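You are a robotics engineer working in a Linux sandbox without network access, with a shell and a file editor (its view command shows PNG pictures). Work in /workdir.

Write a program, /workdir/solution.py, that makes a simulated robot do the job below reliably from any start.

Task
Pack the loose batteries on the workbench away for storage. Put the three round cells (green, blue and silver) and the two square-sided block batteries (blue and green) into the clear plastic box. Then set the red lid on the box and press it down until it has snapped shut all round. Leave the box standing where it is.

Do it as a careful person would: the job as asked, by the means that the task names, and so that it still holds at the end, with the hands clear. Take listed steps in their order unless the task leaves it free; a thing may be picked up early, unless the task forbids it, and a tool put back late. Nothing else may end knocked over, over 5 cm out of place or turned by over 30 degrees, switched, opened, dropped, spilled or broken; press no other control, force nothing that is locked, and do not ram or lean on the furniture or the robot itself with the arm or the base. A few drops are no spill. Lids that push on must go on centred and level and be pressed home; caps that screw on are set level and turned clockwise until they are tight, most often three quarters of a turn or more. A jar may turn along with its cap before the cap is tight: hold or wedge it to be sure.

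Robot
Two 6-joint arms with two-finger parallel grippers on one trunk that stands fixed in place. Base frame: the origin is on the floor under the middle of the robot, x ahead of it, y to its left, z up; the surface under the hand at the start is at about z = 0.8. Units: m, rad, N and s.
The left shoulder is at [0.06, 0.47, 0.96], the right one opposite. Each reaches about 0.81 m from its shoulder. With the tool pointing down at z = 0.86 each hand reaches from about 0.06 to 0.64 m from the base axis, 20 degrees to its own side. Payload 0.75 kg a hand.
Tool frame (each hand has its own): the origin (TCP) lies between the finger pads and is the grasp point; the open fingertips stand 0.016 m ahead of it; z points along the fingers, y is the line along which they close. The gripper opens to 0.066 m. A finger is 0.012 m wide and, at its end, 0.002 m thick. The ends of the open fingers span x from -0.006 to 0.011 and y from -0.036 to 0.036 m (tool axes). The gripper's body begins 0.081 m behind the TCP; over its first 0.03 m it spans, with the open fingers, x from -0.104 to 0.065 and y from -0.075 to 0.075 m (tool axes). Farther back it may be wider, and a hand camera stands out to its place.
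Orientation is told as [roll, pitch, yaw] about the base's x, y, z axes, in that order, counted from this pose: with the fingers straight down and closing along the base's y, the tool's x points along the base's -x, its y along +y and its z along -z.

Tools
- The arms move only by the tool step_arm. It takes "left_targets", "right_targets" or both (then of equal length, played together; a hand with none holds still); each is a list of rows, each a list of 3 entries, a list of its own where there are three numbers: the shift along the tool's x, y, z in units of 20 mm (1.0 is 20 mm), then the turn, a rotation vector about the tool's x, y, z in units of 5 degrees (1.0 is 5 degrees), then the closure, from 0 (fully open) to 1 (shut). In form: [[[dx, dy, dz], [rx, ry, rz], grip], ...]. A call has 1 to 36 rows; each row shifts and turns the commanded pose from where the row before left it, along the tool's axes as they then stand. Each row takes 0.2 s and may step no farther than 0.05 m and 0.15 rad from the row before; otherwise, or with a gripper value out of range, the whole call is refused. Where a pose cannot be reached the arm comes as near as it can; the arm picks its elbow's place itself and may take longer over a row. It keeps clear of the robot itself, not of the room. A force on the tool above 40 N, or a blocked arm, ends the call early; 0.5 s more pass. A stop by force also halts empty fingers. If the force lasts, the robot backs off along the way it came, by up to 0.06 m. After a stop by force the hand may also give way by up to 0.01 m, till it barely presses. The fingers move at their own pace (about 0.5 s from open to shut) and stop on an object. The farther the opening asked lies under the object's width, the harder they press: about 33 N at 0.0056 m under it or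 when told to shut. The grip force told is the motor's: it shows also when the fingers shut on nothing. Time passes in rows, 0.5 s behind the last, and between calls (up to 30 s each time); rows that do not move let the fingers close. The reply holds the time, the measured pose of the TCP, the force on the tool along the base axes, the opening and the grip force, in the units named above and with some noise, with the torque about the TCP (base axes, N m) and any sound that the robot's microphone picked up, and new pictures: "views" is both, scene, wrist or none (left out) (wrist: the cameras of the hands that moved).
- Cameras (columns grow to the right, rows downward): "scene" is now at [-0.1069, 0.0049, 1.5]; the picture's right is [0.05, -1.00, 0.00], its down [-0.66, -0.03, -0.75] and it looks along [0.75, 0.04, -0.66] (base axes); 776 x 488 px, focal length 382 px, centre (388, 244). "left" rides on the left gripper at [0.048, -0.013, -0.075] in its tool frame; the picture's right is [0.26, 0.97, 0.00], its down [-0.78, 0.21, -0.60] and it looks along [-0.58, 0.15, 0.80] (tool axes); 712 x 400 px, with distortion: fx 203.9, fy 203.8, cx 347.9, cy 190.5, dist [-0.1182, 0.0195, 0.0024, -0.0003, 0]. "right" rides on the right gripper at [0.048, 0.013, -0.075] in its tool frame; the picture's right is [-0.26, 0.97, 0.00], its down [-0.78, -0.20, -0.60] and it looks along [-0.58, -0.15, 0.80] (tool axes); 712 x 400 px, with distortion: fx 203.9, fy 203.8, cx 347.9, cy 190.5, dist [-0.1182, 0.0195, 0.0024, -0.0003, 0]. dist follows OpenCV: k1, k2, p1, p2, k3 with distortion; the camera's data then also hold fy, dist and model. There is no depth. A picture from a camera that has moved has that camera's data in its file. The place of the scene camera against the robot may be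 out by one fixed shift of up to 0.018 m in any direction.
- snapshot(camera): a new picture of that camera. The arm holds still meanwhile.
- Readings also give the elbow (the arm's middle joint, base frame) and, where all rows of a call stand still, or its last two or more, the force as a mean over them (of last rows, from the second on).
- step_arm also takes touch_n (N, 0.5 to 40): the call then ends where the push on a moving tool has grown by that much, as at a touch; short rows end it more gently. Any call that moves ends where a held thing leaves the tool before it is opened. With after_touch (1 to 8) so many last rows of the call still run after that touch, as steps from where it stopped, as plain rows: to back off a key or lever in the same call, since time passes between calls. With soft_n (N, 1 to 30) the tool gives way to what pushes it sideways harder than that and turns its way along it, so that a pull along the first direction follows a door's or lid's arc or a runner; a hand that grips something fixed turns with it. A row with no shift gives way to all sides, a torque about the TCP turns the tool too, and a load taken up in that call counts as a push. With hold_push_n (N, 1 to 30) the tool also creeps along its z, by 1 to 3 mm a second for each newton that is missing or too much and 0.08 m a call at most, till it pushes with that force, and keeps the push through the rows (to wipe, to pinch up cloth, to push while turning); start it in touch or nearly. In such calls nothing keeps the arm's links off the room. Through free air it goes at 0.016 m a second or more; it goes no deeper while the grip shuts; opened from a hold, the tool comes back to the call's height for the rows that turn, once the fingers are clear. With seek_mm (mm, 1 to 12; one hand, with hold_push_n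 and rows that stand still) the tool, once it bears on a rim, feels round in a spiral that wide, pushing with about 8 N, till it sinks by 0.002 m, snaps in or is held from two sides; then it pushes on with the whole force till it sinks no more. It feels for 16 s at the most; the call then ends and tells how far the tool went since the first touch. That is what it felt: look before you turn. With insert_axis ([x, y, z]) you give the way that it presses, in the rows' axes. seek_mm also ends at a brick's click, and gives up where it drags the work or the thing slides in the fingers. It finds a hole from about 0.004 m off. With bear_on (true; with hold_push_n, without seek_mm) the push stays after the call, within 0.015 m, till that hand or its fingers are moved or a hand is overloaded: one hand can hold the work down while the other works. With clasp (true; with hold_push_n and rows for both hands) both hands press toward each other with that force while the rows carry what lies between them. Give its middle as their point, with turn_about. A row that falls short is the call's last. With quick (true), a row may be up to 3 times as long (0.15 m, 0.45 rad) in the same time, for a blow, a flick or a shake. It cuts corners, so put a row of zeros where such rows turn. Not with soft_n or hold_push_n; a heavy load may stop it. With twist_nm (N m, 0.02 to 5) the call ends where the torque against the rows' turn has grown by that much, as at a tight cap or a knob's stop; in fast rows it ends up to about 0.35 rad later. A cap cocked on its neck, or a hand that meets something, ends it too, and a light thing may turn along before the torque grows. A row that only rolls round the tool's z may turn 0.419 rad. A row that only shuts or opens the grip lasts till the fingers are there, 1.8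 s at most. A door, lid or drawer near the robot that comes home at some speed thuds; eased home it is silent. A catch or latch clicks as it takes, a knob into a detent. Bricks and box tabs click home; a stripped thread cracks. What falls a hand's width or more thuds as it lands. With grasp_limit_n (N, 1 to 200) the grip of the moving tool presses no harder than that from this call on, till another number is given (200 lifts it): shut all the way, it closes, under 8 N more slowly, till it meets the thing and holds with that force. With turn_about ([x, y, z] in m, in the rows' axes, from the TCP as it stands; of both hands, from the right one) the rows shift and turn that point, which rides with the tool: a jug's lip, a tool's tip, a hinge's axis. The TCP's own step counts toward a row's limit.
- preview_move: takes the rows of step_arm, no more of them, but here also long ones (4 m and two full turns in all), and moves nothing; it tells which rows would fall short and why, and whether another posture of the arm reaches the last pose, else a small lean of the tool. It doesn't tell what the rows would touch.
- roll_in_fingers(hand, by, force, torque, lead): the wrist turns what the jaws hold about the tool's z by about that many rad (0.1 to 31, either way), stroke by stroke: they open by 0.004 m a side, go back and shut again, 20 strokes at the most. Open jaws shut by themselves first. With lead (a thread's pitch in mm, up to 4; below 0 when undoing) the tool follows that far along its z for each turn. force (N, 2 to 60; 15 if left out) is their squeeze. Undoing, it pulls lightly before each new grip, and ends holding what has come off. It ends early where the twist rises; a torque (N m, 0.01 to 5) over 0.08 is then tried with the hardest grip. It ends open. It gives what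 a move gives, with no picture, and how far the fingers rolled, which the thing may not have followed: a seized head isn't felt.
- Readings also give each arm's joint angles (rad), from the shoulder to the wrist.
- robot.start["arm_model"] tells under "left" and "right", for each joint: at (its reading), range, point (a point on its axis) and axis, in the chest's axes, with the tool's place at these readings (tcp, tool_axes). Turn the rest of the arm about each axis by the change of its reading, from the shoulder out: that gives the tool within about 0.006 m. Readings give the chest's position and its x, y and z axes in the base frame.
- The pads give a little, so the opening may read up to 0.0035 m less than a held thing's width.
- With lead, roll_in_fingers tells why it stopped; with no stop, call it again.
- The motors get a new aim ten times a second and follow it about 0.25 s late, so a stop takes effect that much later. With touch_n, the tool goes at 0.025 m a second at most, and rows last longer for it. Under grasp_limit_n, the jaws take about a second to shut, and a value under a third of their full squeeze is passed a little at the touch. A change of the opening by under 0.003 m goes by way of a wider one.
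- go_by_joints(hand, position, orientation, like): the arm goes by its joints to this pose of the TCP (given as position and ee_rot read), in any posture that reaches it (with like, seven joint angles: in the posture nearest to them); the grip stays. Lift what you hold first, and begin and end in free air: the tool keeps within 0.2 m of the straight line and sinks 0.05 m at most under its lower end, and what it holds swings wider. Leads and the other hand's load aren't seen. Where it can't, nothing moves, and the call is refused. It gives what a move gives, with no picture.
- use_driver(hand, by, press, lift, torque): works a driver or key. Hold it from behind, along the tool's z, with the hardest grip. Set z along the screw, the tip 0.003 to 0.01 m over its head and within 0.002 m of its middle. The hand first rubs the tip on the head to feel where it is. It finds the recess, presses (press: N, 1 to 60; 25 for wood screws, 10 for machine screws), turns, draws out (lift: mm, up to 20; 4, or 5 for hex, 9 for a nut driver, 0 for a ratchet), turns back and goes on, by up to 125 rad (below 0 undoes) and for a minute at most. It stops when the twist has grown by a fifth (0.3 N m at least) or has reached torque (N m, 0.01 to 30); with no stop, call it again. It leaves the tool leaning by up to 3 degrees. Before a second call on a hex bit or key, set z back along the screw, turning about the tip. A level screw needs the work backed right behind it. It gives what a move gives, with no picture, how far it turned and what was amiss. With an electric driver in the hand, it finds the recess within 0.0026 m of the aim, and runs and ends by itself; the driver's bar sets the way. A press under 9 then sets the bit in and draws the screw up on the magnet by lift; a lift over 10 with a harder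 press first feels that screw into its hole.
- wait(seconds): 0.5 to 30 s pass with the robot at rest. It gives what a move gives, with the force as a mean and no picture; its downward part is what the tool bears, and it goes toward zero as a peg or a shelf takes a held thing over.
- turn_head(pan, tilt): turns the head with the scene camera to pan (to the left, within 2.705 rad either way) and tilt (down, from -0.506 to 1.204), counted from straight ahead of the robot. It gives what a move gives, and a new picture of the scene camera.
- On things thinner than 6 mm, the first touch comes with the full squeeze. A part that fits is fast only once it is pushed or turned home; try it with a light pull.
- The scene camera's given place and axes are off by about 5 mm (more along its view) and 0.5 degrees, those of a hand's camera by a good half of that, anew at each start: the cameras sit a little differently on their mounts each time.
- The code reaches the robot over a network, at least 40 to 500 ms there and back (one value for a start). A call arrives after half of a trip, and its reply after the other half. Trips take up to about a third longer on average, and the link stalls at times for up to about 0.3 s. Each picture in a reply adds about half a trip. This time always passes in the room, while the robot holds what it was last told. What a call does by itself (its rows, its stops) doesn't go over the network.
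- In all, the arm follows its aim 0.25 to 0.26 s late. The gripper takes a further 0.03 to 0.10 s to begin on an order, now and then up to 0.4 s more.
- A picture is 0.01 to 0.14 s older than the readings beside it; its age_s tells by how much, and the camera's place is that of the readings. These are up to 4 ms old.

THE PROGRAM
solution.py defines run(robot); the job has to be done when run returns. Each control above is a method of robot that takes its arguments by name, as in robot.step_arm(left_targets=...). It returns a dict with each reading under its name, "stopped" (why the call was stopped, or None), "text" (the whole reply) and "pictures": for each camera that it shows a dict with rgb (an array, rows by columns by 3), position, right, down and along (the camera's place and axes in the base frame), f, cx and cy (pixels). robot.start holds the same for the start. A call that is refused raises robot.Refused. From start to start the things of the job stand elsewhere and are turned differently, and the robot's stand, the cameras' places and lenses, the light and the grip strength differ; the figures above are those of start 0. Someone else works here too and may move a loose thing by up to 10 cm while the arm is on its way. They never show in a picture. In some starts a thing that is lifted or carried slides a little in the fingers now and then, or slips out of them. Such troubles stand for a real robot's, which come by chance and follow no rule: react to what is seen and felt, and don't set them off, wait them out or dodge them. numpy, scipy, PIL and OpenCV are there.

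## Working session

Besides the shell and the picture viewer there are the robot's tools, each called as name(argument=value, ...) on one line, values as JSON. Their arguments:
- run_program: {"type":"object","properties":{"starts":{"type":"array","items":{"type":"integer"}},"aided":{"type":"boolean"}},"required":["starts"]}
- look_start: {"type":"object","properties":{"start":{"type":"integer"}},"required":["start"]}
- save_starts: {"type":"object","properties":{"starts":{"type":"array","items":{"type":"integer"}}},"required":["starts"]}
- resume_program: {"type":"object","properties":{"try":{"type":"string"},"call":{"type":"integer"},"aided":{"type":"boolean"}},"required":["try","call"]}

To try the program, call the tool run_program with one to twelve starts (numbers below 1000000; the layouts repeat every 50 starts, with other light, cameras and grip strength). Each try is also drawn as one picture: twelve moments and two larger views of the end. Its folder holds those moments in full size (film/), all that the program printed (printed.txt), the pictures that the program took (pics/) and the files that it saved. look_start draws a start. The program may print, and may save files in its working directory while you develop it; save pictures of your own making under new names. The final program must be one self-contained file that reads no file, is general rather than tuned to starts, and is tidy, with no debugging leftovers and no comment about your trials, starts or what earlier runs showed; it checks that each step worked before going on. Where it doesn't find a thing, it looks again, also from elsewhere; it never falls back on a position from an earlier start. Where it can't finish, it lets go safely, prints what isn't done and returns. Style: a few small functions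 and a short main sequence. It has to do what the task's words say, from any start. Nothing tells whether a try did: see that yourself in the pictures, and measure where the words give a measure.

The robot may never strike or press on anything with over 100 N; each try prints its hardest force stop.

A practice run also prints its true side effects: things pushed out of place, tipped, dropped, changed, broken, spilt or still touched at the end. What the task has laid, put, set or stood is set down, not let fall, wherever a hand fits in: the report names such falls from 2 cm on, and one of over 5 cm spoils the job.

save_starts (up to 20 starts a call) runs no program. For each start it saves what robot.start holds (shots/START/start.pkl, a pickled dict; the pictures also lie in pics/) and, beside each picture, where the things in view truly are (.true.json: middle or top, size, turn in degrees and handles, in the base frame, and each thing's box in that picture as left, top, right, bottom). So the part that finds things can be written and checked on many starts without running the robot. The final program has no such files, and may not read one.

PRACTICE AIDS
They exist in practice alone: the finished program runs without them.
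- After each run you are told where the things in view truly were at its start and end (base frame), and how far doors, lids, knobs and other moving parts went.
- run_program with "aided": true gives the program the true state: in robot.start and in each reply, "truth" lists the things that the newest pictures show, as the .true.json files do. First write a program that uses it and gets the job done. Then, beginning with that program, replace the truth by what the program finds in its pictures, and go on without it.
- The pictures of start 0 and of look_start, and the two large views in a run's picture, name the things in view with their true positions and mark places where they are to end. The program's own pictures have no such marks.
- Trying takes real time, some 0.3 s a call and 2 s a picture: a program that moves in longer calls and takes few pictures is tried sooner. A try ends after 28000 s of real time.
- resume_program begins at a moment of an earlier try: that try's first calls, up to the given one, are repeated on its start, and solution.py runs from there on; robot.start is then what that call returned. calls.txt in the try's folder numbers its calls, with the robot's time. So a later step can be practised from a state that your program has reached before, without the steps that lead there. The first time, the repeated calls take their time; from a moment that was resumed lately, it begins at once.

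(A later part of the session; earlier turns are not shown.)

```bash
cd /workdir && cat src/1_*.py src/2_*.py
```

```text
"""Pack five loose batteries into the clear box and snap its red lid on.

Things are found by fitting their known outlines to the edges in pictures. The same fit first
calibrates the arms, whose readings are several degrees off. Poses are 4x4 matrices in the base
frame; most helpers also take stacks of them.
"""
import copy
import itertools

import cv2
import numpy as np
from numpy.linalg import inv, norm
from scipy.ndimage import gaussian_filter1d
from scipy.spatial.transform import Rotation

MM, DEG = 0.001, np.pi / 180
X, Y, Z = np.eye(3)
TABLE = 0.8
WORK_AREA = np.array([0.4, 0, TABLE])


class Trouble(Exception):
    """A step did not work."""


class Missing(Trouble):
    """A thing was searched for in vain."""


# ---------------------------------------------------------------- geometry

def pose(at=(0, 0, 0), turn=(0, 0, 0)):
    """Pose from a position and a rotation vector."""
    at, turn = np.broadcast_arrays(np.asarray(at, float), np.asarray(turn, float))
    T = np.zeros(at.shape[:-1] + (4, 4))
    T[..., :3, :3] = Rotation.from_rotvec(turn.reshape(-1, 3).copy()).as_matrix().reshape(at.shape + (3,))
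    T[..., :3, 3] = at
    T[..., 3, 3] = 1
    return T


def spin(axis, angle):
    return pose(turn=np.multiply.outer(angle, axis))


def raised(T, height):
    return pose(Z * height) @ T


def carried(T, points):
    return points @ np.swapaxes(T[..., :3, :3], -1, -2) + T[..., None, :3, 3]


def nudged(T, change):
    """T shifted by change[:3] and turned about its own origin by change[3:], in base axes."""
    return pose(T[:3, 3] + change[..., :3], change[..., 3:]) @ pose(-T[:3, 3]) @ T


def gap(A, B):
    """The change that nudges A into B."""
    turn = Rotation.from_matrix(B[..., :3, :3] @ A[:3, :3].T).as_rotvec()
    return np.concatenate([B[..., :3, 3] - A[:3, 3], turn], -1)


def unit(v):
    return v / (norm(v, axis=-1, keepdims=True) + 1e-15)


def grid(*axes):
    return np.array(list(itertools.product(*axes)), float)


def ring(a, b, r, z, n=7):
    """Corners of a rounded rectangle with half sizes a, b, anticlockwise."""
    quarter = np.repeat(np.arange(4), n)
    angle = (quarter + np.tile(np.linspace(0, 1, n), 4)) * np.pi / 2
    side = np.array([[1, 1], [-1, 1], [-1, -1], [1, -1]])[quarter]
    return np.c_[side * [a - r, b - r] + r * np.c_[np.cos(angle), np.sin(angle)], np.full(4 * n, z)]


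def along(corners, step, gauge=None):
    """Points and directions along a polyline, evenly spaced on it or on its image `gauge`."""
    lengths = norm(np.diff(corners if gauge is None else gauge, axis=0), axis=1)
    ends = np.cumsum(lengths)
    count = max(1, round(ends[-1] / step))
    marks = (np.arange(count) + 0.5) * ends[-1] / count
    k = np.searchsorted(ends, marks)
    sides = np.diff(corners, axis=0)[k]
    return corners[k + 1] - sides * ((ends[k] - marks) / lengths[k])[:, None], unit(sides)


def closed(corners):
    return np.vstack([corners, corners[:1]])


# ---------------------------------------------------------------- the robot's build

ELBOW, FOREARM, WRIST_TO_TCP = np.array([0.05955, 0, 0.3]), 0.3, 0.1997
LIMITS = np.array([[-3.04, -1.8, 0.05, -3.04, -1.82, -3.04], [3.04, 1.21, 3.09, 3.04, 2.19, 3.04]])
OPEN, TIP, HOVER = 0.066, np.array([3.5, 0, 15]) * MM, 0.075
DOWN = spin(Y, np.pi)


def forward(q):
    """Pose of the tool from the shoulder."""
    waist, shoulder, elbow, forearm, wrist, roll = np.moveaxis(q, -1, 0)
    return (spin(Z, waist) @ spin(Y, shoulder) @ pose(ELBOW) @ spin(Y, elbow) @ pose(Z * FOREARM)
            @ spin(Z, forearm) @ spin(Y, wrist) @ spin(Z, roll) @ pose(Z * WRIST_TO_TCP))


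def backward(T, bend):
    """Joint angles for a pose from the shoulder, with the wrist bent to the side `bend` (1 or -1).

    A pose that is too far off is fallen short of, so that the elbow stays bent.
    """
    wrist = T[..., :3, 3] - WRIST_TO_TCP * T[..., :3, 2]
    upper, span = norm(ELBOW), np.clip(norm(wrist, axis=-1), 0.01, norm(ELBOW) + FOREARM - 0.009)
    waist = np.arctan2(wrist[..., 1], wrist[..., 0])
    slope = np.arctan2(norm(wrist[..., :2], axis=-1), wrist[..., 2])
    excess = (upper ** 2 - FOREARM ** 2) / span
    shoulder = slope - np.arccos((span + excess) / (2 * upper)) - np.arctan2(ELBOW[0], ELBOW[2])
    pitch = slope + np.arccos((span - excess) / (2 * FOREARM))
    M = spin(Y, -pitch) @ spin(Z, -waist) @ T
    return np.stack([waist, shoulder, pitch - shoulder,
                     np.arctan2(bend * M[..., 1, 2], bend * M[..., 0, 2]),
                     bend * np.arccos(np.clip(M[..., 2, 2], -1, 1)),
                     np.arctan2(bend * M[..., 2, 1], -bend * M[..., 2, 0])], -1)


def aim(heading, lean, roll=0):
    """Tool turned so that its fingers lean from straight down toward a heading."""
    return spin(Z, heading) @ spin(Y, -lean) @ DOWN @ spin(Z, roll)


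def finger_points(width, side):
    """Points on one finger, in the tool frame."""
    u, v, z = grid((0, 0.5, 1), (0, 1), np.linspace(-73, 15, 17)).T
    back, front = np.interp(z, (-50, 15), (-26, -1.5)), np.interp(z, (-46, -40, 15), (27, 20, 8.5))
    inner, outer = np.interp(z, (-50, 15), (4, 0)), np.interp(z, (-42, 15), (25, 1.5))
    return np.c_[back + u * (front - back), side * (width / 2 / MM + inner + v * (outer - inner)), z] * MM


HAND_BODY = MM * np.vstack([grid((-20, 0, 20), np.linspace(-75, 75, 11), (-73, -88, -102)),
                            grid(np.linspace(-113, -35, 6), (-21, 0, 21), (-97, -118, -138)),
                            grid((40, 60), (-24, -8, 8, 24), (-72, -90)),
                            grid((-30, 0, 30), (-30, 0, 30), np.linspace(-120, -240, 7))])


def hand_points(width):
    return np.vstack([finger_points(width, -1), finger_points(width, 1), HAND_BODY])


def reachable(q):
    """Whether postures lie within the joints' ranges and away from a stretched elbow or straight wrist."""
    return (np.minimum(q - LIMITS[0], LIMITS[1] - q).min(-1) > 0.04) & (q[..., 2] > 0.8) & (abs(q[..., 4]) > 0.2)


class Arm:
    """One arm. `error` holds its calibration: a shift of its base and six joint offsets."""

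    spread = np.r_[np.array([6, 4, 3]) * MM, np.array([1.2, 0.5, 0.5, 3, 3, 3]) * DEG]

    def __init__(self, rig, name):
        self.rig, self.name, self.side = rig, name, 1 if name == "left" else -1
        self.shoulder = np.array([0.06, 0.47 * self.side, 0.96])
        self.senses = np.array([-self.side, 1, 1, -self.side, 1, -self.side])
        self.mount = (pose([0.04811, -0.01278, -0.07411], [-0.5439, -0.4180, 1.2636]) if name == "left" else
                      pose([0.04823, 0.01272, -0.07476], [-0.4486, -0.5818, 1.7588]))
        self.error = self.expected = np.zeros(9)
        self.learnt = np.zeros((2, 6))
        self.opening = OPEN
        self.held = self.hold = self.source = None

    def read(self, reply, reset):
        """Take the readings; the pose is told more finely than the joint angles, so it refines them."""
        turn = Rotation.from_euler("xyz", reply[self.name + "_ee_rot"]).as_rotvec()
        told = pose(reply[self.name + "_position"] - self.shoulder, turn) @ DOWN
        q = np.delete(reply[self.name + "_joint angles"], 2) * self.senses
        weight = np.array([1, 1, 1, 0.2, 0.2, 0.2])
        J = gap(forward(q), forward(q + 1e-5 * np.eye(6))) * weight / 1e-5
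        self.q = q + np.linalg.solve(J @ J.T + 1e-3 * np.eye(6), J @ (weight * gap(forward(q), told)))
        self.width = reply[self.name + "_width"]
        if reset:
            self.command, self.command_q, self.anchored = told, self.q, False
        if self.held:
            self.held.pose = self.tool() @ self.hold

    def tool(self, q=None, error=None):
        """The true pose of the tool."""
        q, error = self.q if q is None else q, self.error if error is None else error
        return pose(self.shoulder + error[..., :3]) @ forward(q + error[..., 3:])

    def joints(self, T, bend=1):
        return backward(pose(-self.shoulder - self.error[:3]) @ T, bend) - self.error[3:]

    def slack(self, q):
        """Lowest and highest lead of the joints over their command that friction and weight allow."""
        reach = 0.3 * (np.sin(q[1] + 0.2) + np.sin(q[1] + q[2]))
        return 1e-3 * np.array([[-2, 16 * reach - 4, -2, -4, -3.5, -2.5], [2, 100 * reach, 15, 4, 4, 2.5]]) + self.learnt

    def rows_to(self, q):
        """Rows for step_arm that take the command to a posture."""
        for count in itertools.count(1):
            poses = [self.command, *forward(np.linspace(self.command_q, q, count + 1)[1:])]
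            steps = np.array([gap(np.eye(4), inv(A) @ B) for A, B in zip(poses, poses[1:])])
            if norm(steps[:, :3], axis=1).max() < 0.04 and norm(steps[:, 3:], axis=1).max() < 0.14:
                self.command, self.command_q = poses[-1], q
                grip = float(1 - self.opening / OPEN)
                return [[(s[:3] / 0.02).tolist(), (s[3:] / (5 * DEG)).tolist(), grip] for s in steps]

    def play(self, commands, **options):
        rows = []
        for count, q in enumerate(commands, 1):
            rows += self.rows_to(q)
            if len(rows) > 28 or count == len(commands):
                self.rig.take(self.rig.robot.step_arm(**{self.name + "_targets": rows}, **options))
                rows = []

    def follow(self, path, free=True, pause=1, **options):
        """Move through postures, leading each joint by its slack. In free air the slack is learnt."""
        commands = []
        for before, q in zip([self.q, *path], path):
            way = np.clip((q - before) * len(path) / [0.002, 0.0015, 0.003, 0.005, 0.005, 0.008], -1, 1)
            low, high = self.slack(q)
            rest = q - (low + high) / 2
            commands.append(rest + way * abs(way) * (high - low) / 2)
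        self.play(np.clip(commands + commands[-1:] * pause + [rest], *LIMITS), **options)
        if free:
            if abs(self.q - q).max() > 0.15:
                raise Trouble(f"the {self.name} arm did not arrive")
            lesson = np.array([way > 0.95, way < -0.95]) * 0.4 * np.clip(self.q - q, -0.01, 0.01)
            self.learnt = np.clip(self.learnt + lesson, -0.018, 0.018)

    def grip(self, opening, force=200, pause=3):
        self.opening = min(opening, OPEN)
        self.follow([self.q], free=False, pause=pause, grasp_limit_n=force)

    def seize(self, thing, width):
        """Shut the fingers on a thing, gently at first."""
        self.grip(0, force=8, pause=7)
        self.grip(0)
        if not width - 0.006 < self.width < width + 0.004:
            raise Trouble(f"the fingers missed the {thing.name}")
        self.held, self.hold, self.source = thing, inv(self.tool()) @ thing.pose, self.tool()

    def let_go(self, play):
        """Open the fingers a little and take them away upward; level ones are drawn out first."""
        self.held = None
        self.grip(self.width + play, pause=5)
        if self.tool()[2, 2] > -0.5:
            self.move(self.tool() @ pose(-0.028 * Z), step=0.004, free=False)
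        self.move(raised(self.tool(), HOVER), free=False)

    def put_down(self, T, play):
        self.settle(raised(T, 0.065), 2.5 * MM)
        self.move(raised(T, 0.015))
        self.settle(T, 2 * MM, free=False)
        self.let_go(play)

    def put_back(self):
        self.move(raised(self.tool(), 0.03), free=False)
        self.travel(self.joints(raised(self.source, HOVER), np.sign(self.q[4])))
        self.held.astray = True
        self.put_down(self.source, 0.018)

    def line(self, A, B, bend=1, step=0.01):
        """Postures along the straight way between two poses."""
        change = gap(A, B)
        count = 1 + int(max(norm(change[:3]), 0.2 * norm(change[3:])) / step)
        return self.joints(nudged(A, np.outer(np.arange(1, count + 1) / count, change)), bend)

    def move(self, T, step=0.01, free=True):
        path = self.line(self.tool(), T, np.sign(self.q[4]), step)
        if abs(np.diff([self.q, *path], axis=0)).max() > 1:
            raise Trouble(f"the {self.name} arm cannot go straight there")
        self.follow(path, free)

    def settle(self, T, tolerance=1.5 * MM, step=0.01, free=True):
        """Move to a pose and correct a few times until it is met."""
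        for _ in range(5 if free else 2):
            self.move(T, step, free)
            if norm(gap(self.tool(), T) * [1, 1, 1, 0.06, 0.06, 0.06]) < tolerance:
                return

    def distance(self, points):
        """Rough distance of points from the hand."""
        x, y, z = np.moveaxis(carried(inv(self.tool()), points), -1, 0)
        return outside(outside(abs(x + 0.025) - 0.01, abs(y)) - np.clip(0.05 - z, 0, 0.08), z - 0.02)

    def clearance(self, tools, width=None, without=()):
        points = hand_points(width or max(self.width, self.opening))
        if self.held:
            points = np.vstack([points, carried(self.hold, self.held.corners)])
        return self.rig.clearance(carried(tools, points), self, [self.held, *without])

    def blinds(self, eye):
        """Convex bodies of this arm that may block a camera's sight."""
        fingers = [finger_points(self.width, side) for side in (1, -1)]
        bodies = [f[(f[:, 2] > low) & (f[:, 2] < high)] for f in fingers for low, high in ((-0.041, 0.02), (-0.063, -0.039))]
        if eye is not self:
            elbow = pose(self.shoulder) @ spin(Z, self.q[0]) @ spin(Y, self.q[1]) @ pose(ELBOW) @ spin(Y, self.q[2])
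            bodies += [*fingers, HAND_BODY, carried(inv(self.tool()) @ elbow, grid((-0.04, 0.04), (-0.04, 0.04), (-0.04, 0.34)))]
        return [carried(self.tool(), body) for body in bodies]

    def route(self, goal):
        """A free path to a posture, kept as low as can be. From a tight spot it need only get no tighter."""
        count = 2 + int(max(abs(goal - self.q) * [5, 5, 4, 2, 2, 1]) / 0.25)
        direct = self.q + np.outer(np.r_[0, 0, np.linspace(0, 1, count), 1, 1, 1], goal - self.q)
        tools, arch = self.tool(direct), np.r_[1 / 3, 2 / 3, np.ones(count), 2 / 3, 1 / 3, 0]
        for room, lift in grid((0.015, self.clearance(tools[0]) - 0.005), np.arange(0, 0.25, 0.015)):
            rise = arch * np.maximum(tools[:, 2, 3].min() + lift - tools[:, 2, 3], 0)
            path = np.c_[self.joints(pose(np.outer(rise, Z)) @ tools)[:, :3], direct[:, 3:]]
            pitch = (path - direct)[:, 1:3].sum(1)
            path[:, 4] = np.clip(path[:, 4] - pitch * np.cos(path[:, 3]), *((0.2, 2.15) if goal[4] > 0 else (-1.79, -0.2)))
            if self.clearance(self.tool(path[2:-3])).min() > room:
                return path[3 * (rise[0] == 0):len(path) - 3 * (rise[-2] == 0)]
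        raise Trouble(f"the {self.name} arm has no free way")

    def travel(self, goal):
        """Go to a posture through free air."""
        if goal[4] * self.q[4] < 0:
            self.flip_wrist()
        self.follow(self.route(goal))
        if not self.anchored:
            self.jump(self.command_q)

    def jump(self, q):
        """Go to a posture by the joints. This anchors the commanded pose, which no reading tells."""
        T = forward(q)
        turn = Rotation.from_matrix((T @ DOWN)[:3, :3]).as_euler("xyz")
        reply = self.rig.robot.go_by_joints(hand=self.name, position=(T[:3, 3] + self.shoulder).tolist(),
                                            orientation=turn.tolist(), like=np.insert(q * self.senses, 2, 0).tolist())
        self.command, self.command_q, self.anchored = T, q, True
        self.rig.take(reply)

    def flip_wrist(self):
        """Bend the wrist to its other side, high above the rest place; rows cannot do that."""
        q = np.array([0, -0.5, 2.1, 0, 0.5 * np.sign(self.q[4]), 0])
        self.travel(q)
        self.jump(q * [1, 1, 1, 1, -1, 1])

    def park(self):
        """Go to the rest place beside the work, out of the head camera's sight of it."""
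        goal = np.array([0.2 * self.side, -0.5, 2.1, 0, 1.2 * np.sign(self.q[4]), 0])
        if abs(self.q - goal).max() > 0.1:
            self.travel(goal)
```

```bash
cd /workdir && cat src/3_*.py src/5_*.py src/6_*.py
```

```text
# ---------------------------------------------------------------- things

ON_DISH, ON_BOX = 0.042, 0.053


def outside(a, b):
    """Signed distance to the overlap of two bodies that cross at right angles."""
    return np.hypot(np.maximum(a, 0), np.maximum(b, 0)) + np.minimum(np.maximum(a, b), 0)


def turned(height, stance, step, full=180):
    """A stance at a height over the bench, turned about the vertical in steps of degrees."""
    return pose(Z * (TABLE + height)) @ spin(Z, np.arange(0, full, step) * DEG) @ stance


def silhouette(corners, eye, step=0.008):
    """Points and directions on the outline of a convex body, clockwise as seen from the eye."""
    rays = unit(corners - eye)
    ahead = unit(rays.mean(0))
    right = unit(np.cross(ahead, [0.3, 0.5, 0.1]))
    flat = np.c_[rays @ right, rays @ np.cross(ahead, right)] / (rays @ ahead)[:, None]
    order = cv2.convexHull(np.float32(flat * 1000), returnPoints=False)[:, 0]
    return along(closed(corners[order]), step, closed(rays[order]))


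class Thing:
    """A rounded prism about its middle: half sizes a, b, corner radius r and half height h."""

    grain, relief, trim, proof = 3 * MM, 0, (), 0.55

    def __init__(self, colour):
        self.colour, self.name = colour, f"{colour} {type(self).__name__.lower()}"
        self.colours = (colour, *self.trim)
        self.a, self.b, self.r, self.h = np.array(self.size) * MM
        self.corners = np.vstack(self.rings())
        self.pose, self.astray = None, False

    def ring(self, z, inset=0):
        return ring(self.a - inset, self.b - inset, self.r - inset, z)

    def rings(self):
        return self.ring(-self.h), self.ring(self.h)

    def outline(self, eye):
        """Points and directions on its edges; the darker side lies to their right."""
        return silhouette(self.corners, eye)

    def part(self, colour, eye):
        """The outline of the part that has one of its colours."""
        return self.outline(eye)

    def beside(self, local):
        return outside(abs(local[..., 0]) - self.a + self.r, abs(local[..., 1]) - self.b + self.r) - self.r

    def distance(self, points):
        local = carried(inv(self.pose), points)
        return outside(self.beside(local), abs(local[..., 2]) - self.h)


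class Cell(Thing):
    size, trim = (6.8, 6.8, 6.79, 24.7), ("black",)

    def part(self, colour, eye):
        end = self.ring(self.h if colour == "black" else -self.h)
        return silhouette(np.vstack([end, self.ring(self.h - 0.01)]), eye, 4 * MM)

    def stances(self):
        return [turned(self.r, spin(Y, np.pi / 2), 7.5, 360)]


class Block(Thing):
    size = 12.75, 8.3, 2.2, 21.85

    def stances(self):
        return [turned(self.h, np.eye(4), 12), turned(self.b, spin(X, np.pi / 2), 12), turned(self.a, spin(Y, np.pi / 2), 12)]


class Dish(Thing):
    size = 75, 75, 74.99, 21


class Lid(Thing):
    size, proof, footing = (84.4, 48.4, 29.1, 7.9), 0.35, ON_DISH

    def rings(self):
        return self.ring(-self.h), self.ring(self.h - 2.4 * MM), self.ring(self.h - 0.7 * MM, 0.5 * MM), self.ring(self.h, 2.2 * MM)

    def stances(self):
        """On its footing, or on the bench, where it stands on the tabs at its ends."""
        return [turned(height + self.h, np.eye(4), 4) for height in (self.footing, 0.008)]


class Box(Thing):
    size, grain, relief = (81.5, 45.5, 27, 29.8), 1.4 * MM, 0.027

    def rings(self):
        return self.ring(self.h), self.ring(self.h - 5 * MM), ring(0.07, 0.034, 0.0205, 3 * MM - self.h)

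    def stances(self):
        return [turned(self.h, np.eye(4), 2)]

    def distance(self, points):
        """Distance from its wall, which tapers and rounds off into the floor."""
        local = carried(inv(self.pose), points)
        inset = np.interp(local[..., 2] + self.h, (0.003, 0.01, 0.055), (0.018, 0.012, 0.005))
        return outside(abs(self.beside(local) + inset / 2) - inset / 2, local[..., 2] - self.h)

    def spans(self, thing):
        return thing.pose is not None and self.beside((inv(self.pose) @ thing.pose)[:3, 3]) < -0.01

    def holds(self, thing):
        return not thing.astray and self.spans(thing)

    def outline(self, eye):
        """The three edges of the rim and the edge of the floor; each lies a little differently on the far side."""
        edges = []
        for inset, r, far, near, sense in ((0, 27, 59.6, 54.4, -1), (1.8, 25, 57.2, 57.4, 1),
                                           (5, 22.3, 54.9, 57.1, -1), (11.5, 20.5, 7, 11.7, 1)):
            points, ways = along(closed(ring(self.a - inset * MM, self.b - inset * MM, r * MM, -self.h)), 5 * MM)
            points[:, 2] += np.where(np.cross(points - eye, ways)[:, 2] > 0, far, near) * MM
            edges.append((points, sense * ways))
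        return np.concatenate(edges, axis=1)


class Fingers:
    """The edges of the open fingers, which tell how a hand's camera sits on its mount."""

    colour = "black"

    def __init__(self, width):
        self.width, self.pose = width, np.eye(4)

    def outline(self, eye):
        bulge, radius = np.array([18.57, -50.31]), 8.7
        toward = eye[[0, 2]] / MM - bulge
        angles = np.r_[np.linspace(25, -25, 6) * DEG, np.arctan2(toward[1], toward[0]) + np.arccos(radius / norm(toward))]
        *arc, (x, z) = bulge + radius * np.c_[np.cos(angles), np.sin(angles)]
        lines = ([(8.7, 1.7, 13.6), (17.2, 19.8, -28.5)], [(-24.7, 6.3, -48), (-2.2, 0, 13.1)],
                 [(0.5, -0.2, 15.1), (6.4, -0.2, 15.1)], [(x, 13, z), (x, 22, z)], [(u, 25.2, v) for u, v in arc])
        return np.concatenate([along((np.array(line[::side]) * MM + Y * self.width / 2) * [1, side, 1], 3 * MM)
                               for side in (1, -1) for line in lines], axis=1)


class Rig:
    """The robot, and what it knows of the things."""

    def __init__(self, robot):
        self.robot = robot
        self.arms = self.left, self.right = Arm(self, "left"), Arm(self, "right")
        self.box, self.lid, self.dish = Box("clear"), Lid("red"), Dish("steel")
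        self.batteries = [Cell("silver"), Cell("blue"), Cell("green"), Block("blue"), Block("green")]
        self.gazes = itertools.cycle((0, 0.35, -0.35))
        self.snaps = 0
        self.take(robot.start, reset=True)

    def take(self, reply, reset=False):
        for arm in self.arms:
            arm.read(reply, reset or "commanded pose is now" in reply["text"])
            arm.anchored &= f"{arm.name} hand out of reach" not in reply["text"]
        self.snaps += reply["text"].count("snap")
        for arm in self.arms:
            if arm.held and arm.width < 0.006:
                lost, arm.held = arm.held, None
                lost.astray = True
                raise Trouble(f"the {lost.name} slipped out of the fingers")
        if reply.get("stopped"):
            raise Trouble(reply["stopped"])

    def look(self, eye):
        self.take(self.robot.wait(seconds=0.5))
        picture = self.robot.snapshot(camera=eye.name)["pictures"][eye.name]
        return View(eye, picture, self.left.blinds(eye) + self.right.blinds(eye))

    def known(self):
        return [thing for thing in (self.lid, self.dish, self.box, *self.batteries) if thing.pose is not None]

    def other(self, arm):
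        return self.right if arm is self.left else self.left

    def clearance(self, points, arm, without):
        """How far each cloud of points keeps from the bench, the robot's foot, the other hand and the things."""
        gaps = [points[..., 2] - TABLE + 0.006, outside(points[..., 0] - 0.19, points[..., 2] - 0.84)]
        gaps += [thing.distance(points) for thing in (self.other(arm), *self.known()) if thing not in without]
        return np.min(gaps, axis=(0, -1))


def viewpoints(arm, target, distance, count, dip):
    """Postures, as unlike as can be, from which the hand's camera looks down at a point."""
    toward = target - arm.shoulder
    turn, lean, roll = grid(range(-90, 91, 30), (10, 25, 40, 55), range(-120, 121, 30)).T * DEG
    tools = aim(np.arctan2(toward[1], toward[0]) + turn, lean, roll + turn)
    sight = tools[:, :3, :3] @ unit(Z - 0.3 * X)
    tools[:, :3, 3] = target - distance * sight - (tools @ arm.mount)[:, :3, 3]
    postures = arm.joints(tools)
    off = abs(np.arcsin(-sight[:, 2]) - dip)
    good = (reachable(postures) & (off < 25 * DEG) & (arm.clearance(tools) > 0.05)
            & (abs(postures[:, 3]) < 1.3) & (postures[:, 4] > 0.5))
    postures = postures[good]
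    chosen = list(postures[np.argsort(norm(postures[:, 3:] - [0, 1.3, 0], axis=1) + 3 * off[good])[:1]])
    while 0 < len(chosen) < count:
        chosen.append(max(postures, key=lambda q: norm((q - chosen) * [3, 2, 2, 1, 1.5, 0.6], axis=1).min()))
    return chosen


# ---------------------------------------------------------------- finding things

def support(views, thing):
    """The share of a thing's outline in sight that lies on edges."""
    found, in_sight = sum(view.support(thing) for view in views)
    return found / (in_sight + 5)


def confirm(views, thing):
    found, in_sight = sum(view.support(thing) for view in views)
    if found < 0.2 * in_sight - 3:
        thing.astray = True
        raise Trouble(f"the {thing.name} is not where it should be")


def locate(views, thing, near=None, reach=0.02):
    """Update a thing's pose if it shows within reach of a point, or else of where it was."""
    before, trials = thing.pose, []
    near = before[:3, 3] if near is None else near
    scores, poses = zip(*(match(views, thing, stance, near, reach) for stance in thing.stances()))
    for start in poses if before is None else (*poses, before):
        thing.pose = start
        fit(views, [thing])
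        trials.append((support(views, thing), thing.pose))
    share, best = max(trials, key=lambda trial: trial[0])
    found = max(scores) + share > thing.proof
    thing.pose, thing.astray = best if found else before, not found
    return found


def glance(rig, arm):
    return [rig.look(arm), rig.look(rig.head)]


def inspect(rig, arm, point, distance=0.22, count=1, dip=70 * DEG):
    """Views of a point from a hand that is brought round it."""
    arm.opening, views = OPEN, []
    for q in sorted(viewpoints(arm, point, distance, count, dip), key=lambda q: q[5]):
        arm.travel(q)
        views.append(rig.look(arm))
    return views


def find(rig, thing):
    """Search ever wider for a thing that is not where it was, with the head and the free hands."""
    near = WORK_AREA if thing.pose is None else np.r_[thing.pose[:2, 3], TABLE]
    for reach, distance, count in ((0.16, 0.24, 2), (0.36, 0.32, 4)):
        views = []
        for arm in rig.arms:
            rig.other(arm).park()
            views += [] if arm.held else inspect(rig, arm, near, distance, count)
            arm.park()
        views.append(rig.look(rig.head))
        for view, other in itertools.product(views, rig.known()):
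            if other is not thing and other.colour == thing.colour:
                view.hide(carried(other.pose, other.corners))
        if locate(views, thing, near, reach):
            return views
    raise Missing(f"the {thing.name} is nowhere to be seen")


def calibrate(rig, overview):
    """Look at the things from many sides, and fit their poses together with the errors of the arms and the head."""
    views, eyes = [overview], [rig.head, *rig.arms]
    marks = [thing for thing in rig.known() if thing.colour in CHANNELS]
    middle = np.mean([thing.pose[:3, 3] for thing in rig.known()], axis=0)
    for arm in rig.arms:
        own = inspect(rig, arm, middle + [-0.02, 0.04 * arm.side - 0.04, 0], 0.27, 7)
        arm.park()
        if len(own) < 7:
            raise Trouble(f"the things are out of the {arm.name} hand's reach")
        fit_mount(arm, own)
        guess_errors(arm, own, marks)
        views += own
    afterwards = rig.look(rig.head)
    if any(support([afterwards], thing) < support([overview], thing) / 2 - 0.05 for thing in rig.known()):
        raise Trouble("something was moved meanwhile")
    fit(views, marks, eyes, reaches=(10, 8, 6, 4, 3, 2))
    for thing in (rig.box, *rig.batteries):
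        if not locate(views[::3], thing, middle, 0.32):
            thing.pose = None
    fit(views, rig.known(), eyes, reaches=(3, 2, 2, 2, 2))


def survey(rig):
    """Find all things; each time that this is tried the head looks another way."""
    pan = next(rig.gazes)
    rig.robot.turn_head(pan=pan, tilt=0.7)
    rig.robot.wait(seconds=1)
    rig.head = Head(rig.robot.snapshot(camera="scene")["pictures"]["scene"])
    overview = rig.look(rig.head)
    for thing in (rig.lid, rig.box, *rig.batteries):
        thing.pose = None
        locate([overview], thing, WORK_AREA + 0.4 * pan * Y, 0.36)
    if rig.lid.pose is None or len(rig.known()) < 4:
        raise Trouble("the lid and the batteries are not in sight")
    calibrate(rig, overview)
    if rig.box.pose is None:
        find(rig, rig.box)
    rig.dish.pose = pose([*rig.lid.pose[:2, 3], TABLE + rig.dish.h])
```

```bash
cd /workdir && cat src/7_*.py src/9_*.py
```

```text
# ---------------------------------------------------------------- the batteries

def strain(q):
    """Cost of postures: infinite out of reach, and growing as the arm straightens or a joint nears its end."""
    _, shoulder, elbow, forearm, wrist, roll = np.moveaxis(abs(q), -1, 0)
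    cost = (10 * ramp(shoulder, 1.02, 1.17) ** 2 + 2 * ramp(elbow, 1.2, 0.8) ** 2 + 5 * ramp(forearm, 2.6, 3) ** 2
            + ramp(wrist, 0.6, 0.2) + ramp(roll, 2.6, 3))
    return np.where(reachable(q), cost, np.inf)


def squeeze(clearance, wanted):
    """Cost of having less room than wanted."""
    return (np.maximum(wanted - clearance, 0) / (2.5 * MM)) ** 2


def hovers(arm, T):
    return norm(gap(arm.tool(), raised(T, HOVER)) * [1, 1, 1, 0.03, 0.03, 0.03], axis=-1) < 0.02


def effort(arm, tools):
    """Cost of coming down onto tool poses; those that the hand hovers over already are favoured."""
    return strain(arm.joints(tools)) + 0.1 * strain(arm.joints(raised(tools, HOVER))) + 2 * ~hovers(arm, tools)


def grasps(battery):
    """Tool poses that hold a battery across a level axis, its width in each, and their costs."""
    middle, axes = battery.pose[:3, 3], battery.pose[:3, :3].T
    tilts = (-12, 0, 12) if isinstance(battery, Cell) else (0,)
    level = [k for k in (0, 1) if abs(axes[k, 2]) < 0.5]
    k, sense, lean, tilt = grid(level, (1, -1), range(-56, 57, 8), tilts).T
    across, lean, tilt = axes[k.astype(int)] * sense[:, None], lean * DEG, tilt * DEG
    height = np.maximum(middle[2] - 4.5 * MM + (middle[2] > TABLE + 0.015) * 8 * MM, TABLE + 1.5 * MM + 5 * MM * abs(np.sin(lean)))
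    tools = (pose(middle * [1, 1, 0] + np.outer(height, Z)) @ spin(Z, np.arctan2(-across[:, 0], across[:, 1]))
             @ spin(X, tilt) @ aim(0, lean) @ pose(-TIP))
    return tools, 2 * np.where(k, battery.b, battery.a), (lean / 0.6) ** 2 + (tilt / 0.15) ** 2


def berths(rig, battery, lying):
    """Poses for a battery just over the floor of the box, and their costs: cells go to one end, blocks to the other."""
    box, cell = rig.box, isinstance(battery, Cell)
    x, y, yaw, roll = (grid(range(-52, 53, 2), (0,), (80, 90, 100, 260, 270, 280), (-24, -12, 0, 12, 24)) if cell else
                       grid(range(-56, 57, 4), range(-18, 19, 6), range(0, 360, 30), (0,))).T
    lengthwise = lying[:3, 2 if abs(lying[2, 2]) < 0.5 else 0]
    stance = spin(Z, -np.arctan2(lengthwise[1], lengthwise[0])) @ pose(-lying[:3, 3]) @ lying
    height = lying[2, 3] - box.pose[2, 3] + 8 * MM
    poses = box.pose @ pose(np.c_[x, y, 0 * x] * MM + Z * height) @ spin(Z, yaw * DEG) @ stance @ spin(Z, roll * DEG)
    body = carried(poses, np.vstack([along(closed(battery.ring(z)), 5 * MM)[0] for z in np.linspace(-battery.h, battery.h, 7)]))
    room = np.min([thing.distance(body) for thing in rig.known() if thing is not battery], axis=(0, 2))
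    far_end = np.sign(box.pose[:3, 0] @ (box.pose[:3, 3] - rig.left.shoulder))
    costs = squeeze(room, 6.5 * MM) + (roll / 30) ** 2 + (-0.12 if cell else 0.05) * far_end * x - 0.03 * abs(y)
    keep = room > min(MM, room.max() - 2 * MM)
    return poses[keep], costs[keep] - costs[keep].min()


def best_berth(arm, battery, width, tools, costs, limit):
    """Cost and tool pose of the best way to set a battery down, if one is cheaper than the limit."""
    costs, best = costs + effort(arm, tools), None
    harmless = [battery, *arm.rig.arms, *(other for other in arm.rig.batteries if isinstance(other, Cell))]
    for batch in np.array_split(np.argsort(costs), 1 + len(costs) // 60):
        if costs[batch[0]] < limit:
            totals = costs[batch] + squeeze(arm.clearance(tools[batch], width + 0.005, harmless), 9 * MM)
            if totals.min() < limit:
                limit, best = totals.min(), tools[batch[totals.argmin()]]
    return limit, best


def plan_grasp(rig, battery):
    """The best arm, grasp and width for taking a battery and setting it down in the box."""
    tools, widths, grasp_costs = grasps(battery)
    places, place_costs = berths(rig, battery, battery.pose)
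    options = []
    for arm in rig.arms:
        costs = grasp_costs + effort(arm, tools) + 0.2 * norm(arm.joints(tools) - arm.q, axis=1)
        options += [(cost + squeeze(arm.clearance(tool, width + 0.018, [battery, *rig.arms]), 6 * MM), arm, tool, width)
                    for cost, tool, width in zip(costs, tools, widths) if cost < np.inf]
    best, plan = 50, None
    for cost, arm, tool, width in sorted(options, key=lambda option: option[0]):
        more, place = best_berth(arm, battery, width, places @ inv(battery.pose) @ tool, place_costs, best - cost)
        if place is not None:
            best, plan = cost + more, (arm, tool, width)
    if plan is None:
        raise Trouble(f"no way to take the {battery.name} to the box")
    return plan


def find_battery(rig, battery):
    """Search for a battery. One that was last over the box and shows nowhere lies hidden in it."""
    try:
        find(rig, battery)
    except Missing:
        if not rig.box.spans(battery):
            raise
        battery.pose, battery.astray = raised(battery.pose, TABLE + 0.015 - battery.pose[2, 3]), False


def take_battery(rig, battery):
    """Bring a hand over a battery, looking and planning anew until it lies under that hand, and lift it."""
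    for looks in range(5):
        if battery.astray:
            find_battery(rig, battery)
        if rig.box.holds(battery):
            return None
        arm, grasp, width = plan_grasp(rig, battery)
        if looks and hovers(arm, grasp):
            arm.opening = width + 0.018
            arm.move(raised(grasp, HOVER))
            arm.settle(raised(grasp, 0.025), 2 * MM)
            arm.settle(grasp, 2 * MM, free=False)
            arm.seize(battery, width)
            arm.move(raised(grasp, 0.03))
            return arm
        rig.other(arm).park()
        arm.opening = OPEN
        arm.travel(arm.joints(raised(grasp, HOVER)))
        locate(glance(rig, arm), battery)
    raise Trouble(f"the {battery.name} does not lie still")


def track_box(rig, views):
    """Update the box and the batteries in it."""
    box = rig.box
    before, inside = box.pose, list(filter(box.holds, rig.batteries))
    if not locate(views, box, reach=0.15):
        find(rig, box)
    if box.pose[:3, 0] @ before[:3, 0] < 0:
        box.pose = box.pose @ spin(Z, np.pi)
    for battery in inside:
        battery.pose = box.pose @ inv(before) @ battery.pose


def stow_battery(rig, arm):
    """Bring the held battery over the box, looking and planning anew until the box stands under it, and set it down."""
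    battery, width = arm.held, arm.width + MM
    for looks in range(5):
        places, costs = berths(rig, battery, arm.source @ arm.hold)
        _, place = best_berth(arm, battery, width, places @ inv(arm.hold), costs, 60)
        if place is None:
            break
        if looks and hovers(arm, place):
            return arm.put_down(place, 0.006)
        arm.travel(arm.joints(raised(place, HOVER)))
        track_box(rig, glance(rig, arm))
    raise Trouble(f"no way to set the {battery.name} down in the box")


def check_contents(rig, arm, newest):
    """Look where the batteries lie in the box. If the newest does not show there, it is searched for."""
    views = inspect(rig, arm, rig.box.pose[:3, 3], 0.2) + [rig.look(rig.head)]
    track_box(rig, views)
    for battery in filter(rig.box.holds, rig.batteries):
        if not locate(views, battery, reach=0.035) and battery is newest:
            find_battery(rig, battery)
        battery.astray = False


def pack(rig):
    """Put the batteries into the box. One that gives trouble goes to the end of the queue."""
    while loose := [battery for battery in rig.batteries if not rig.box.holds(battery)]:
        rig.batteries.sort(key=lambda battery: battery is loose[0])
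        if arm := take_battery(rig, loose[0]):
            stow_battery(rig, arm)
            check_contents(rig, arm, loose[0])
        if not rig.box.holds(loose[0]):
            raise Trouble(f"the {loose[0].name} did not end up in the box")


# ---------------------------------------------------------------- the job

def rest(rig):
    """Put back whatever is held, and bring the hands to their rest places."""
    for arm in sorted(rig.arms, key=lambda arm: -arm.tool()[2, 3]):
        if arm.held:
            arm.put_back()
        elif arm.clearance(arm.tool()) < 0.01:
            arm.let_go(0.012)
        arm.park()


def attempt(rig, step, tries):
    """Try a step, from the rest places, until it works."""
    for _ in range(tries):
        try:
            rest(rig)
            step(rig)
            return True
        except (Trouble, rig.robot.Refused) as trouble:
            print(f"{step.__name__}: {trouble}")
    return False


def run(robot):
    rig = Rig(robot)
    if not (attempt(rig, survey, 6) and attempt(rig, pack, 14)):
        print("Not done: the batteries are not all in the box, and the lid is not on.")
    elif not attempt(rig, cover, 5):
        print("Not done: the lid is not on the box.")
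    elif not attempt(rig, press, 2):
        print("Not done: the lid has not snapped shut.")
    attempt(rig, rest, 3)
```

```bash
cd /workdir && cat src/8_*.py
```

```text
# ---------------------------------------------------------------- the lid

BITE, CARRY = 0.0105, 0.91
SPOTS = grid((0, 40, -40), (0,), (6,)) * MM

# The lid fits the rim within a millimetre, so it is hooked over the far end and then over the far side of the box.
LANDING = ((4, 4, 22, 4.5, 0), (4, 4, 13, 4.5, 0), (-2, 4, 13, 4.5, 0), (-3.5, 4, 5.5, 2, 7),
           (-4, -3.5, 5.5, 2, 7), (-4.5, -4.5, 5.5, 5, 2))


class Pinch:
    """A way to move the lid by a corner, one finger on top and one under its skirt; it is too wide to grasp across.

    To keep the hand off the bench the fingers come in pitched down. They hold firmly only once the corner
    has been raised, with the far end still resting, so that the lid lies flat between them.
    """

    def __init__(self, lid, start, goal, arm, bend, corner, angle, roll):
        self.start, self.goal, self.arm, self.bend = start, goal, arm, bend
        self.corner, self.angle, self.roll = corner, angle, roll
        self.heading = np.arctan2(-corner[1] * np.sin(angle), -corner[0] * np.cos(angle))
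        clear_of_tab = max(37 * DEG, (angle + 82 * DEG) / 3)
        outward = corner * [np.cos(clear_of_tab), np.sin(clear_of_tab), 0]
        self.edge = pose(corner * [lid.a - lid.r, lid.b - lid.r, 0] + lid.r * outward - lid.h * Z)
        self.far_end = pose(-corner * 0.06 * X - lid.h * Z)
        self.flat = self.grasp(5 * DEG)

    def grasp(self, pitch):
        width = (0.0145 + BITE * np.sin(pitch)) / np.cos(pitch)
        return (self.edge @ aim(self.heading, np.pi / 2 - pitch, self.roll)
                @ pose(np.sign(self.roll) * width / 2 * Y + BITE * Z - TIP))

    def entry(self, resting, short=0):
        """The tool as it comes to the lid where that rests."""
        low = ramp(resting[2, 3] - TABLE, 0.05, 0.016)
        return resting @ self.grasp((20 + 20 * low) * DEG) @ pose(-short * Z)

    def tipped(self, resting):
        """The lid with its corner raised from where it rests."""
        lift = 0.02 + max(0, TABLE + 0.05 - resting[2, 3])
        return resting @ self.far_end @ spin(Y, -self.corner[0] * lift / 0.138) @ inv(self.far_end)

    def landing(self, lengthwise, across, height, end_dip, side_dip):
        """The goal, shifted (mm) and dipped (degrees) away from the held corner, which is raised."""
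        shift = Z * height - self.corner * [lengthwise, across, 0]
        dip = np.cross(self.corner * [end_dip, side_dip, 0], Z)
        return self.goal @ self.edge @ pose(shift * MM, dip * DEG) @ inv(self.edge)

    def passage(self):
        """Tool poses that carry the lid from over its start to over its goal."""
        A, B = (pose([*T[:2, 3], CARRY], Z * np.arctan2(T[1, 0], T[0, 0])) for T in (self.start, self.goal))
        return nudged(A, np.outer(np.linspace(0, 1, 16), gap(A, B))) @ inv(A) @ self.tipped(A) @ self.flat

    def onto_box(self):
        """Whether the goal is the lid's seat, not a place on the way."""
        return self.goal[2, 3] > TABLE + 0.058 and abs(self.goal[:3, 0] @ self.arm.rig.box.pose[:3, 0]) > 0.9

    def cost(self):
        arm, lid, box = self.arm, self.arm.rig.lid, self.arm.rig.box
        last = (self.landing(*LANDING[-1]) if self.onto_box() else self.tipped(self.goal)) @ self.flat
        tools = np.array([self.entry(self.start, 0.03), self.entry(self.start), self.tipped(self.start) @ self.flat,
                          *self.passage(), last, last @ pose(-0.03 * Z)])
        path = arm.joints(tools, self.bend)
        cost = strain(path).max() + (abs(np.diff(path, axis=0)).max() / 0.5) ** 4
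        if cost == np.inf:
            return cost
        body = arm.rig.clearance(carried(tools, HAND_BODY), arm, [lid]).min()
        ends = tools[[1] if self.onto_box() else [1, -2]]
        fingers = min(arm.clearance(ends, 0.018, [lid]).min(), box.beside(carried(inv(box.pose) @ ends, TIP[None])).min())
        skew = (self.angle / DEG - 42) / 20
        return cost + (self.bend < 0) + skew ** 2 + squeeze(body, 14 * MM) + squeeze(fingers, 3 * MM)


def best_pinch(rig, start, goal):
    """Cost and pinch of the best way to bring the lid to a goal, either end first."""
    pinches = [Pinch(rig.lid, start, *options) for options in itertools.product(
        (goal, goal @ spin(Z, np.pi)), rig.arms, (1, -1), grid((1, -1), (1, -1), (0,)),
        np.arange(12, 85, 8) * DEG, (np.pi / 2, -np.pi / 2))]
    costs = [pinch.cost() for pinch in pinches]
    return min(costs), pinches[np.argmin(costs)]


def seat(rig):
    """The nearer of the lid's two poses on the rim of the box."""
    poses = rig.box.pose @ pose(Z * (rig.box.h + rig.lid.h)) @ spin(Z, np.array([0, np.pi]))
    return max(poses, key=lambda T: T[:3, 0] @ rig.lid.pose[:3, 0])


def plan_lid(rig):
    """The next move of the lid: to its seat or, where no arm can do that well, round on the dish or across the box."""
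    best, plan = best_pinch(rig, rig.lid.pose, seat(rig))
    on_dish = raised(rig.dish.pose, rig.dish.h + rig.lid.h) @ spin(Z, np.arange(0, 180, 15) * DEG)
    across_box = seat(rig) @ spin(Z, np.arange(60, 121, 15) * DEG)
    for between, detour in [(T, 4) for T in on_dish] + [(T, 8) for T in across_box]:
        if best > detour + 1:
            cost, pinch = best_pinch(rig, rig.lid.pose, between)
            cost += detour + best_pinch(rig, between, seat(rig))[0]
            if cost < best:
                best, plan = cost, pinch
    if best > 50:
        raise Trouble("no way to take the lid to the box")
    return plan


def take_lid(rig, pinch):
    arm, lid = pinch.arm, rig.lid
    arm.opening = 0.036
    arm.travel(arm.joints(raised(pinch.entry(lid.pose, 0.03), HOVER), pinch.bend))
    confirm([rig.look(rig.head)], lid)
    arm.settle(raised(pinch.entry(lid.pose, 0.03), 0.01), 3 * MM)
    fit([rig.look(arm)], [lid], spread=np.repeat([2 * MM, 0.5 * DEG], 3), reaches=(10, 6, 4, 3, 2))
    arm.settle(pinch.entry(lid.pose, 0.015))
    arm.settle(pinch.entry(lid.pose), step=0.005, free=False)
    arm.grip(0, force=3, pause=7)
    arm.move(pinch.tipped(lid.pose) @ pinch.flat, step=0.004, free=False)
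    lid.pose = arm.tool() @ inv(pinch.flat)
    arm.seize(lid, 2 * lid.h)
    arm.move(pinch.passage()[0], step=0.006)


def fit_lid(views, lid, pivot):
    """Fit the lid's pose with its tilt, if need be from guesses turned about a pivot, and then mask it in the views."""
    trials = []
    for guess in pivot @ pose(turn=grid((0, 9, -9, 18, -18), (0, 8, -8), (0,)) * DEG) @ inv(pivot) @ lid.pose:
        lid.pose, loose = guess, [view.loosened() for view in views]
        fit(loose, [lid], [view.eye for view in loose], np.repeat([0.005, 0.1], 3), (12, 10, 8, 6, 4, 3, 2, 2))
        trials.append((support(loose, lid), lid.pose, loose))
        if trials[-1][0] > 0.6:
            break
    _, lid.pose, loose = max(trials, key=lambda trial: trial[0])
    confirm(loose, lid)
    for view in views:
        view.hide(carried(lid.pose, lid.corners))


def glimpse_box(rig, views):
    """Under the lid the box shows poorly, so it is updated only if it has clearly moved."""
    twin = copy.copy(rig.box)
    if locate(views, twin, reach=0.15) and norm(gap(twin.pose, rig.box.pose)[:3]) > 0.004:
        track_box(rig, views)


def watch_lid(rig, arm):
    """See with all cameras how the lid sits in the fingers."""
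    views = [rig.look(eye) for eye in (rig.head, rig.other(arm), arm)]
    fit_lid(views, rig.lid, arm.tool())
    arm.hold = inv(arm.tool()) @ rig.lid.pose
    return views[:2]


def hook_on(rig, pinch):
    arm = pinch.arm
    glimpse_box(rig, watch_lid(rig, arm))
    if norm(gap(pinch.goal, seat(rig)) * [1, 1, 1, 0, 0, 0.1]) > 0.03:
        raise Trouble("the box was moved")
    pinch.goal = seat(rig)
    first, *others = (pinch.landing(*stage) for stage in LANDING)
    arm.move(first @ inv(arm.hold))
    watch_lid(rig, arm)
    arm.settle(first @ inv(arm.hold))
    for stage in others:
        arm.move(stage @ inv(arm.hold), step=0.003, free=False)
    arm.let_go(0.006)


def move_lid(rig):
    pinch = plan_lid(rig)
    arm = pinch.arm
    take_lid(rig, pinch)
    arm.follow(arm.joints(pinch.passage(), pinch.bend))
    inspect(rig, rig.other(arm), rig.lid.pose[:3, 3], dip=35 * DEG)
    if pinch.onto_box():
        hook_on(rig, pinch)
    else:
        watch_lid(rig, arm)
        arm.put_down(pinch.tipped(pinch.goal) @ inv(arm.hold), OPEN)


def stroke(rig, spot, depth, shifts=()):
    """Bear on a spot with shut fingers, then go through some shifts. The arm yields outward, so it is aimed inward."""
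    options = []
    for arm, lean in itertools.product(rig.arms, np.arange(0, 41, 5) * DEG):
        outward = unit((spot - arm.shoulder) * [1, 1, 0])
        tool = pose(spot) @ aim(np.arctan2(outward[1], outward[0]), lean) @ pose(-TIP)
        options.append((strain(arm.joints(tool)) + (lean / 0.5) ** 2, arm, tool, outward))
    _, arm, tool, outward = min(options, key=lambda option: option[0])
    rig.other(arm).park()
    arm.opening = 0
    arm.travel(arm.joints(raised(tool, 0.04)))
    arm.settle(raised(tool, 0.012), 3 * MM)
    tool = pose(-depth * (Z + 0.2 * outward)) @ tool
    arm.move(tool, step=0.008, free=False)
    for shift in shifts:
        arm.move(pose(shift) @ tool, step=0.003, free=False)
    arm.move(raised(arm.tool(), 0.04), free=False)


def ease_in(rig, depth):
    """Slide a lid that is caught on the rim toward its place and its high side, and waggle it there."""
    spots = carried(rig.lid.pose, SPOTS)
    misses = (carried(seat(rig), SPOTS) - spots) * [1, 1, 0]
    k = np.argmax(norm(misses, axis=1) + [0.003, 0, 0])
    uphill = -rig.lid.pose[:3, 2] * [1, 1, 0]
    shift = misses[k] + 0.008 * uphill / max(norm(uphill), 2 * DEG)
    aside = 0.003 * np.cross(unit(shift), Z)
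    stroke(rig, spots[k], depth, (shift, shift + aside, shift - aside))


def look_at_lid(rig):
    rig.lid.footing = ON_BOX if rig.box.spans(rig.lid) else ON_DISH
    views = find(rig, rig.lid)
    fit_lid(views, rig.lid, rig.lid.pose)
    (glimpse_box if rig.box.spans(rig.lid) else track_box)(rig, views)


def seated(rig):
    """Whether the lid lies on the box with no side caught on the rim."""
    corners = carried(inv(rig.box.pose) @ rig.lid.pose, rig.lid.corners)
    return norm(corners.mean(0)[:2]) < 0.02 and corners[:, 2].max() < rig.box.h + 0.0125


def cover(rig):
    """Move the lid until it is seen to be seated on the box."""
    depths = itertools.cycle((0.005, 0.007, 0.01))
    for _ in range(7):
        look_at_lid(rig)
        if seated(rig):
            return
        if (abs(carried(inv(seat(rig)) @ rig.lid.pose, SPOTS) - SPOTS) < (0.01, 0.025, 0.02)).all():
            ease_in(rig, next(depths))
        else:
            move_lid(rig)
        rest(rig)
    raise Trouble("the lid does not seat")


def press(rig):
    """Press on the middle of the lid and toward each end, ever harder, until it has snapped and lies flat."""
    for depth in (0.018, 0.024, 0.03):
        if not seated(rig):
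            cover(rig)
        for spot in carried(rig.lid.pose, SPOTS):
            stroke(rig, spot, depth)
        look_at_lid(rig)
        if rig.snaps and seated(rig):
            return
    raise Trouble("the lid did not snap shut")
```

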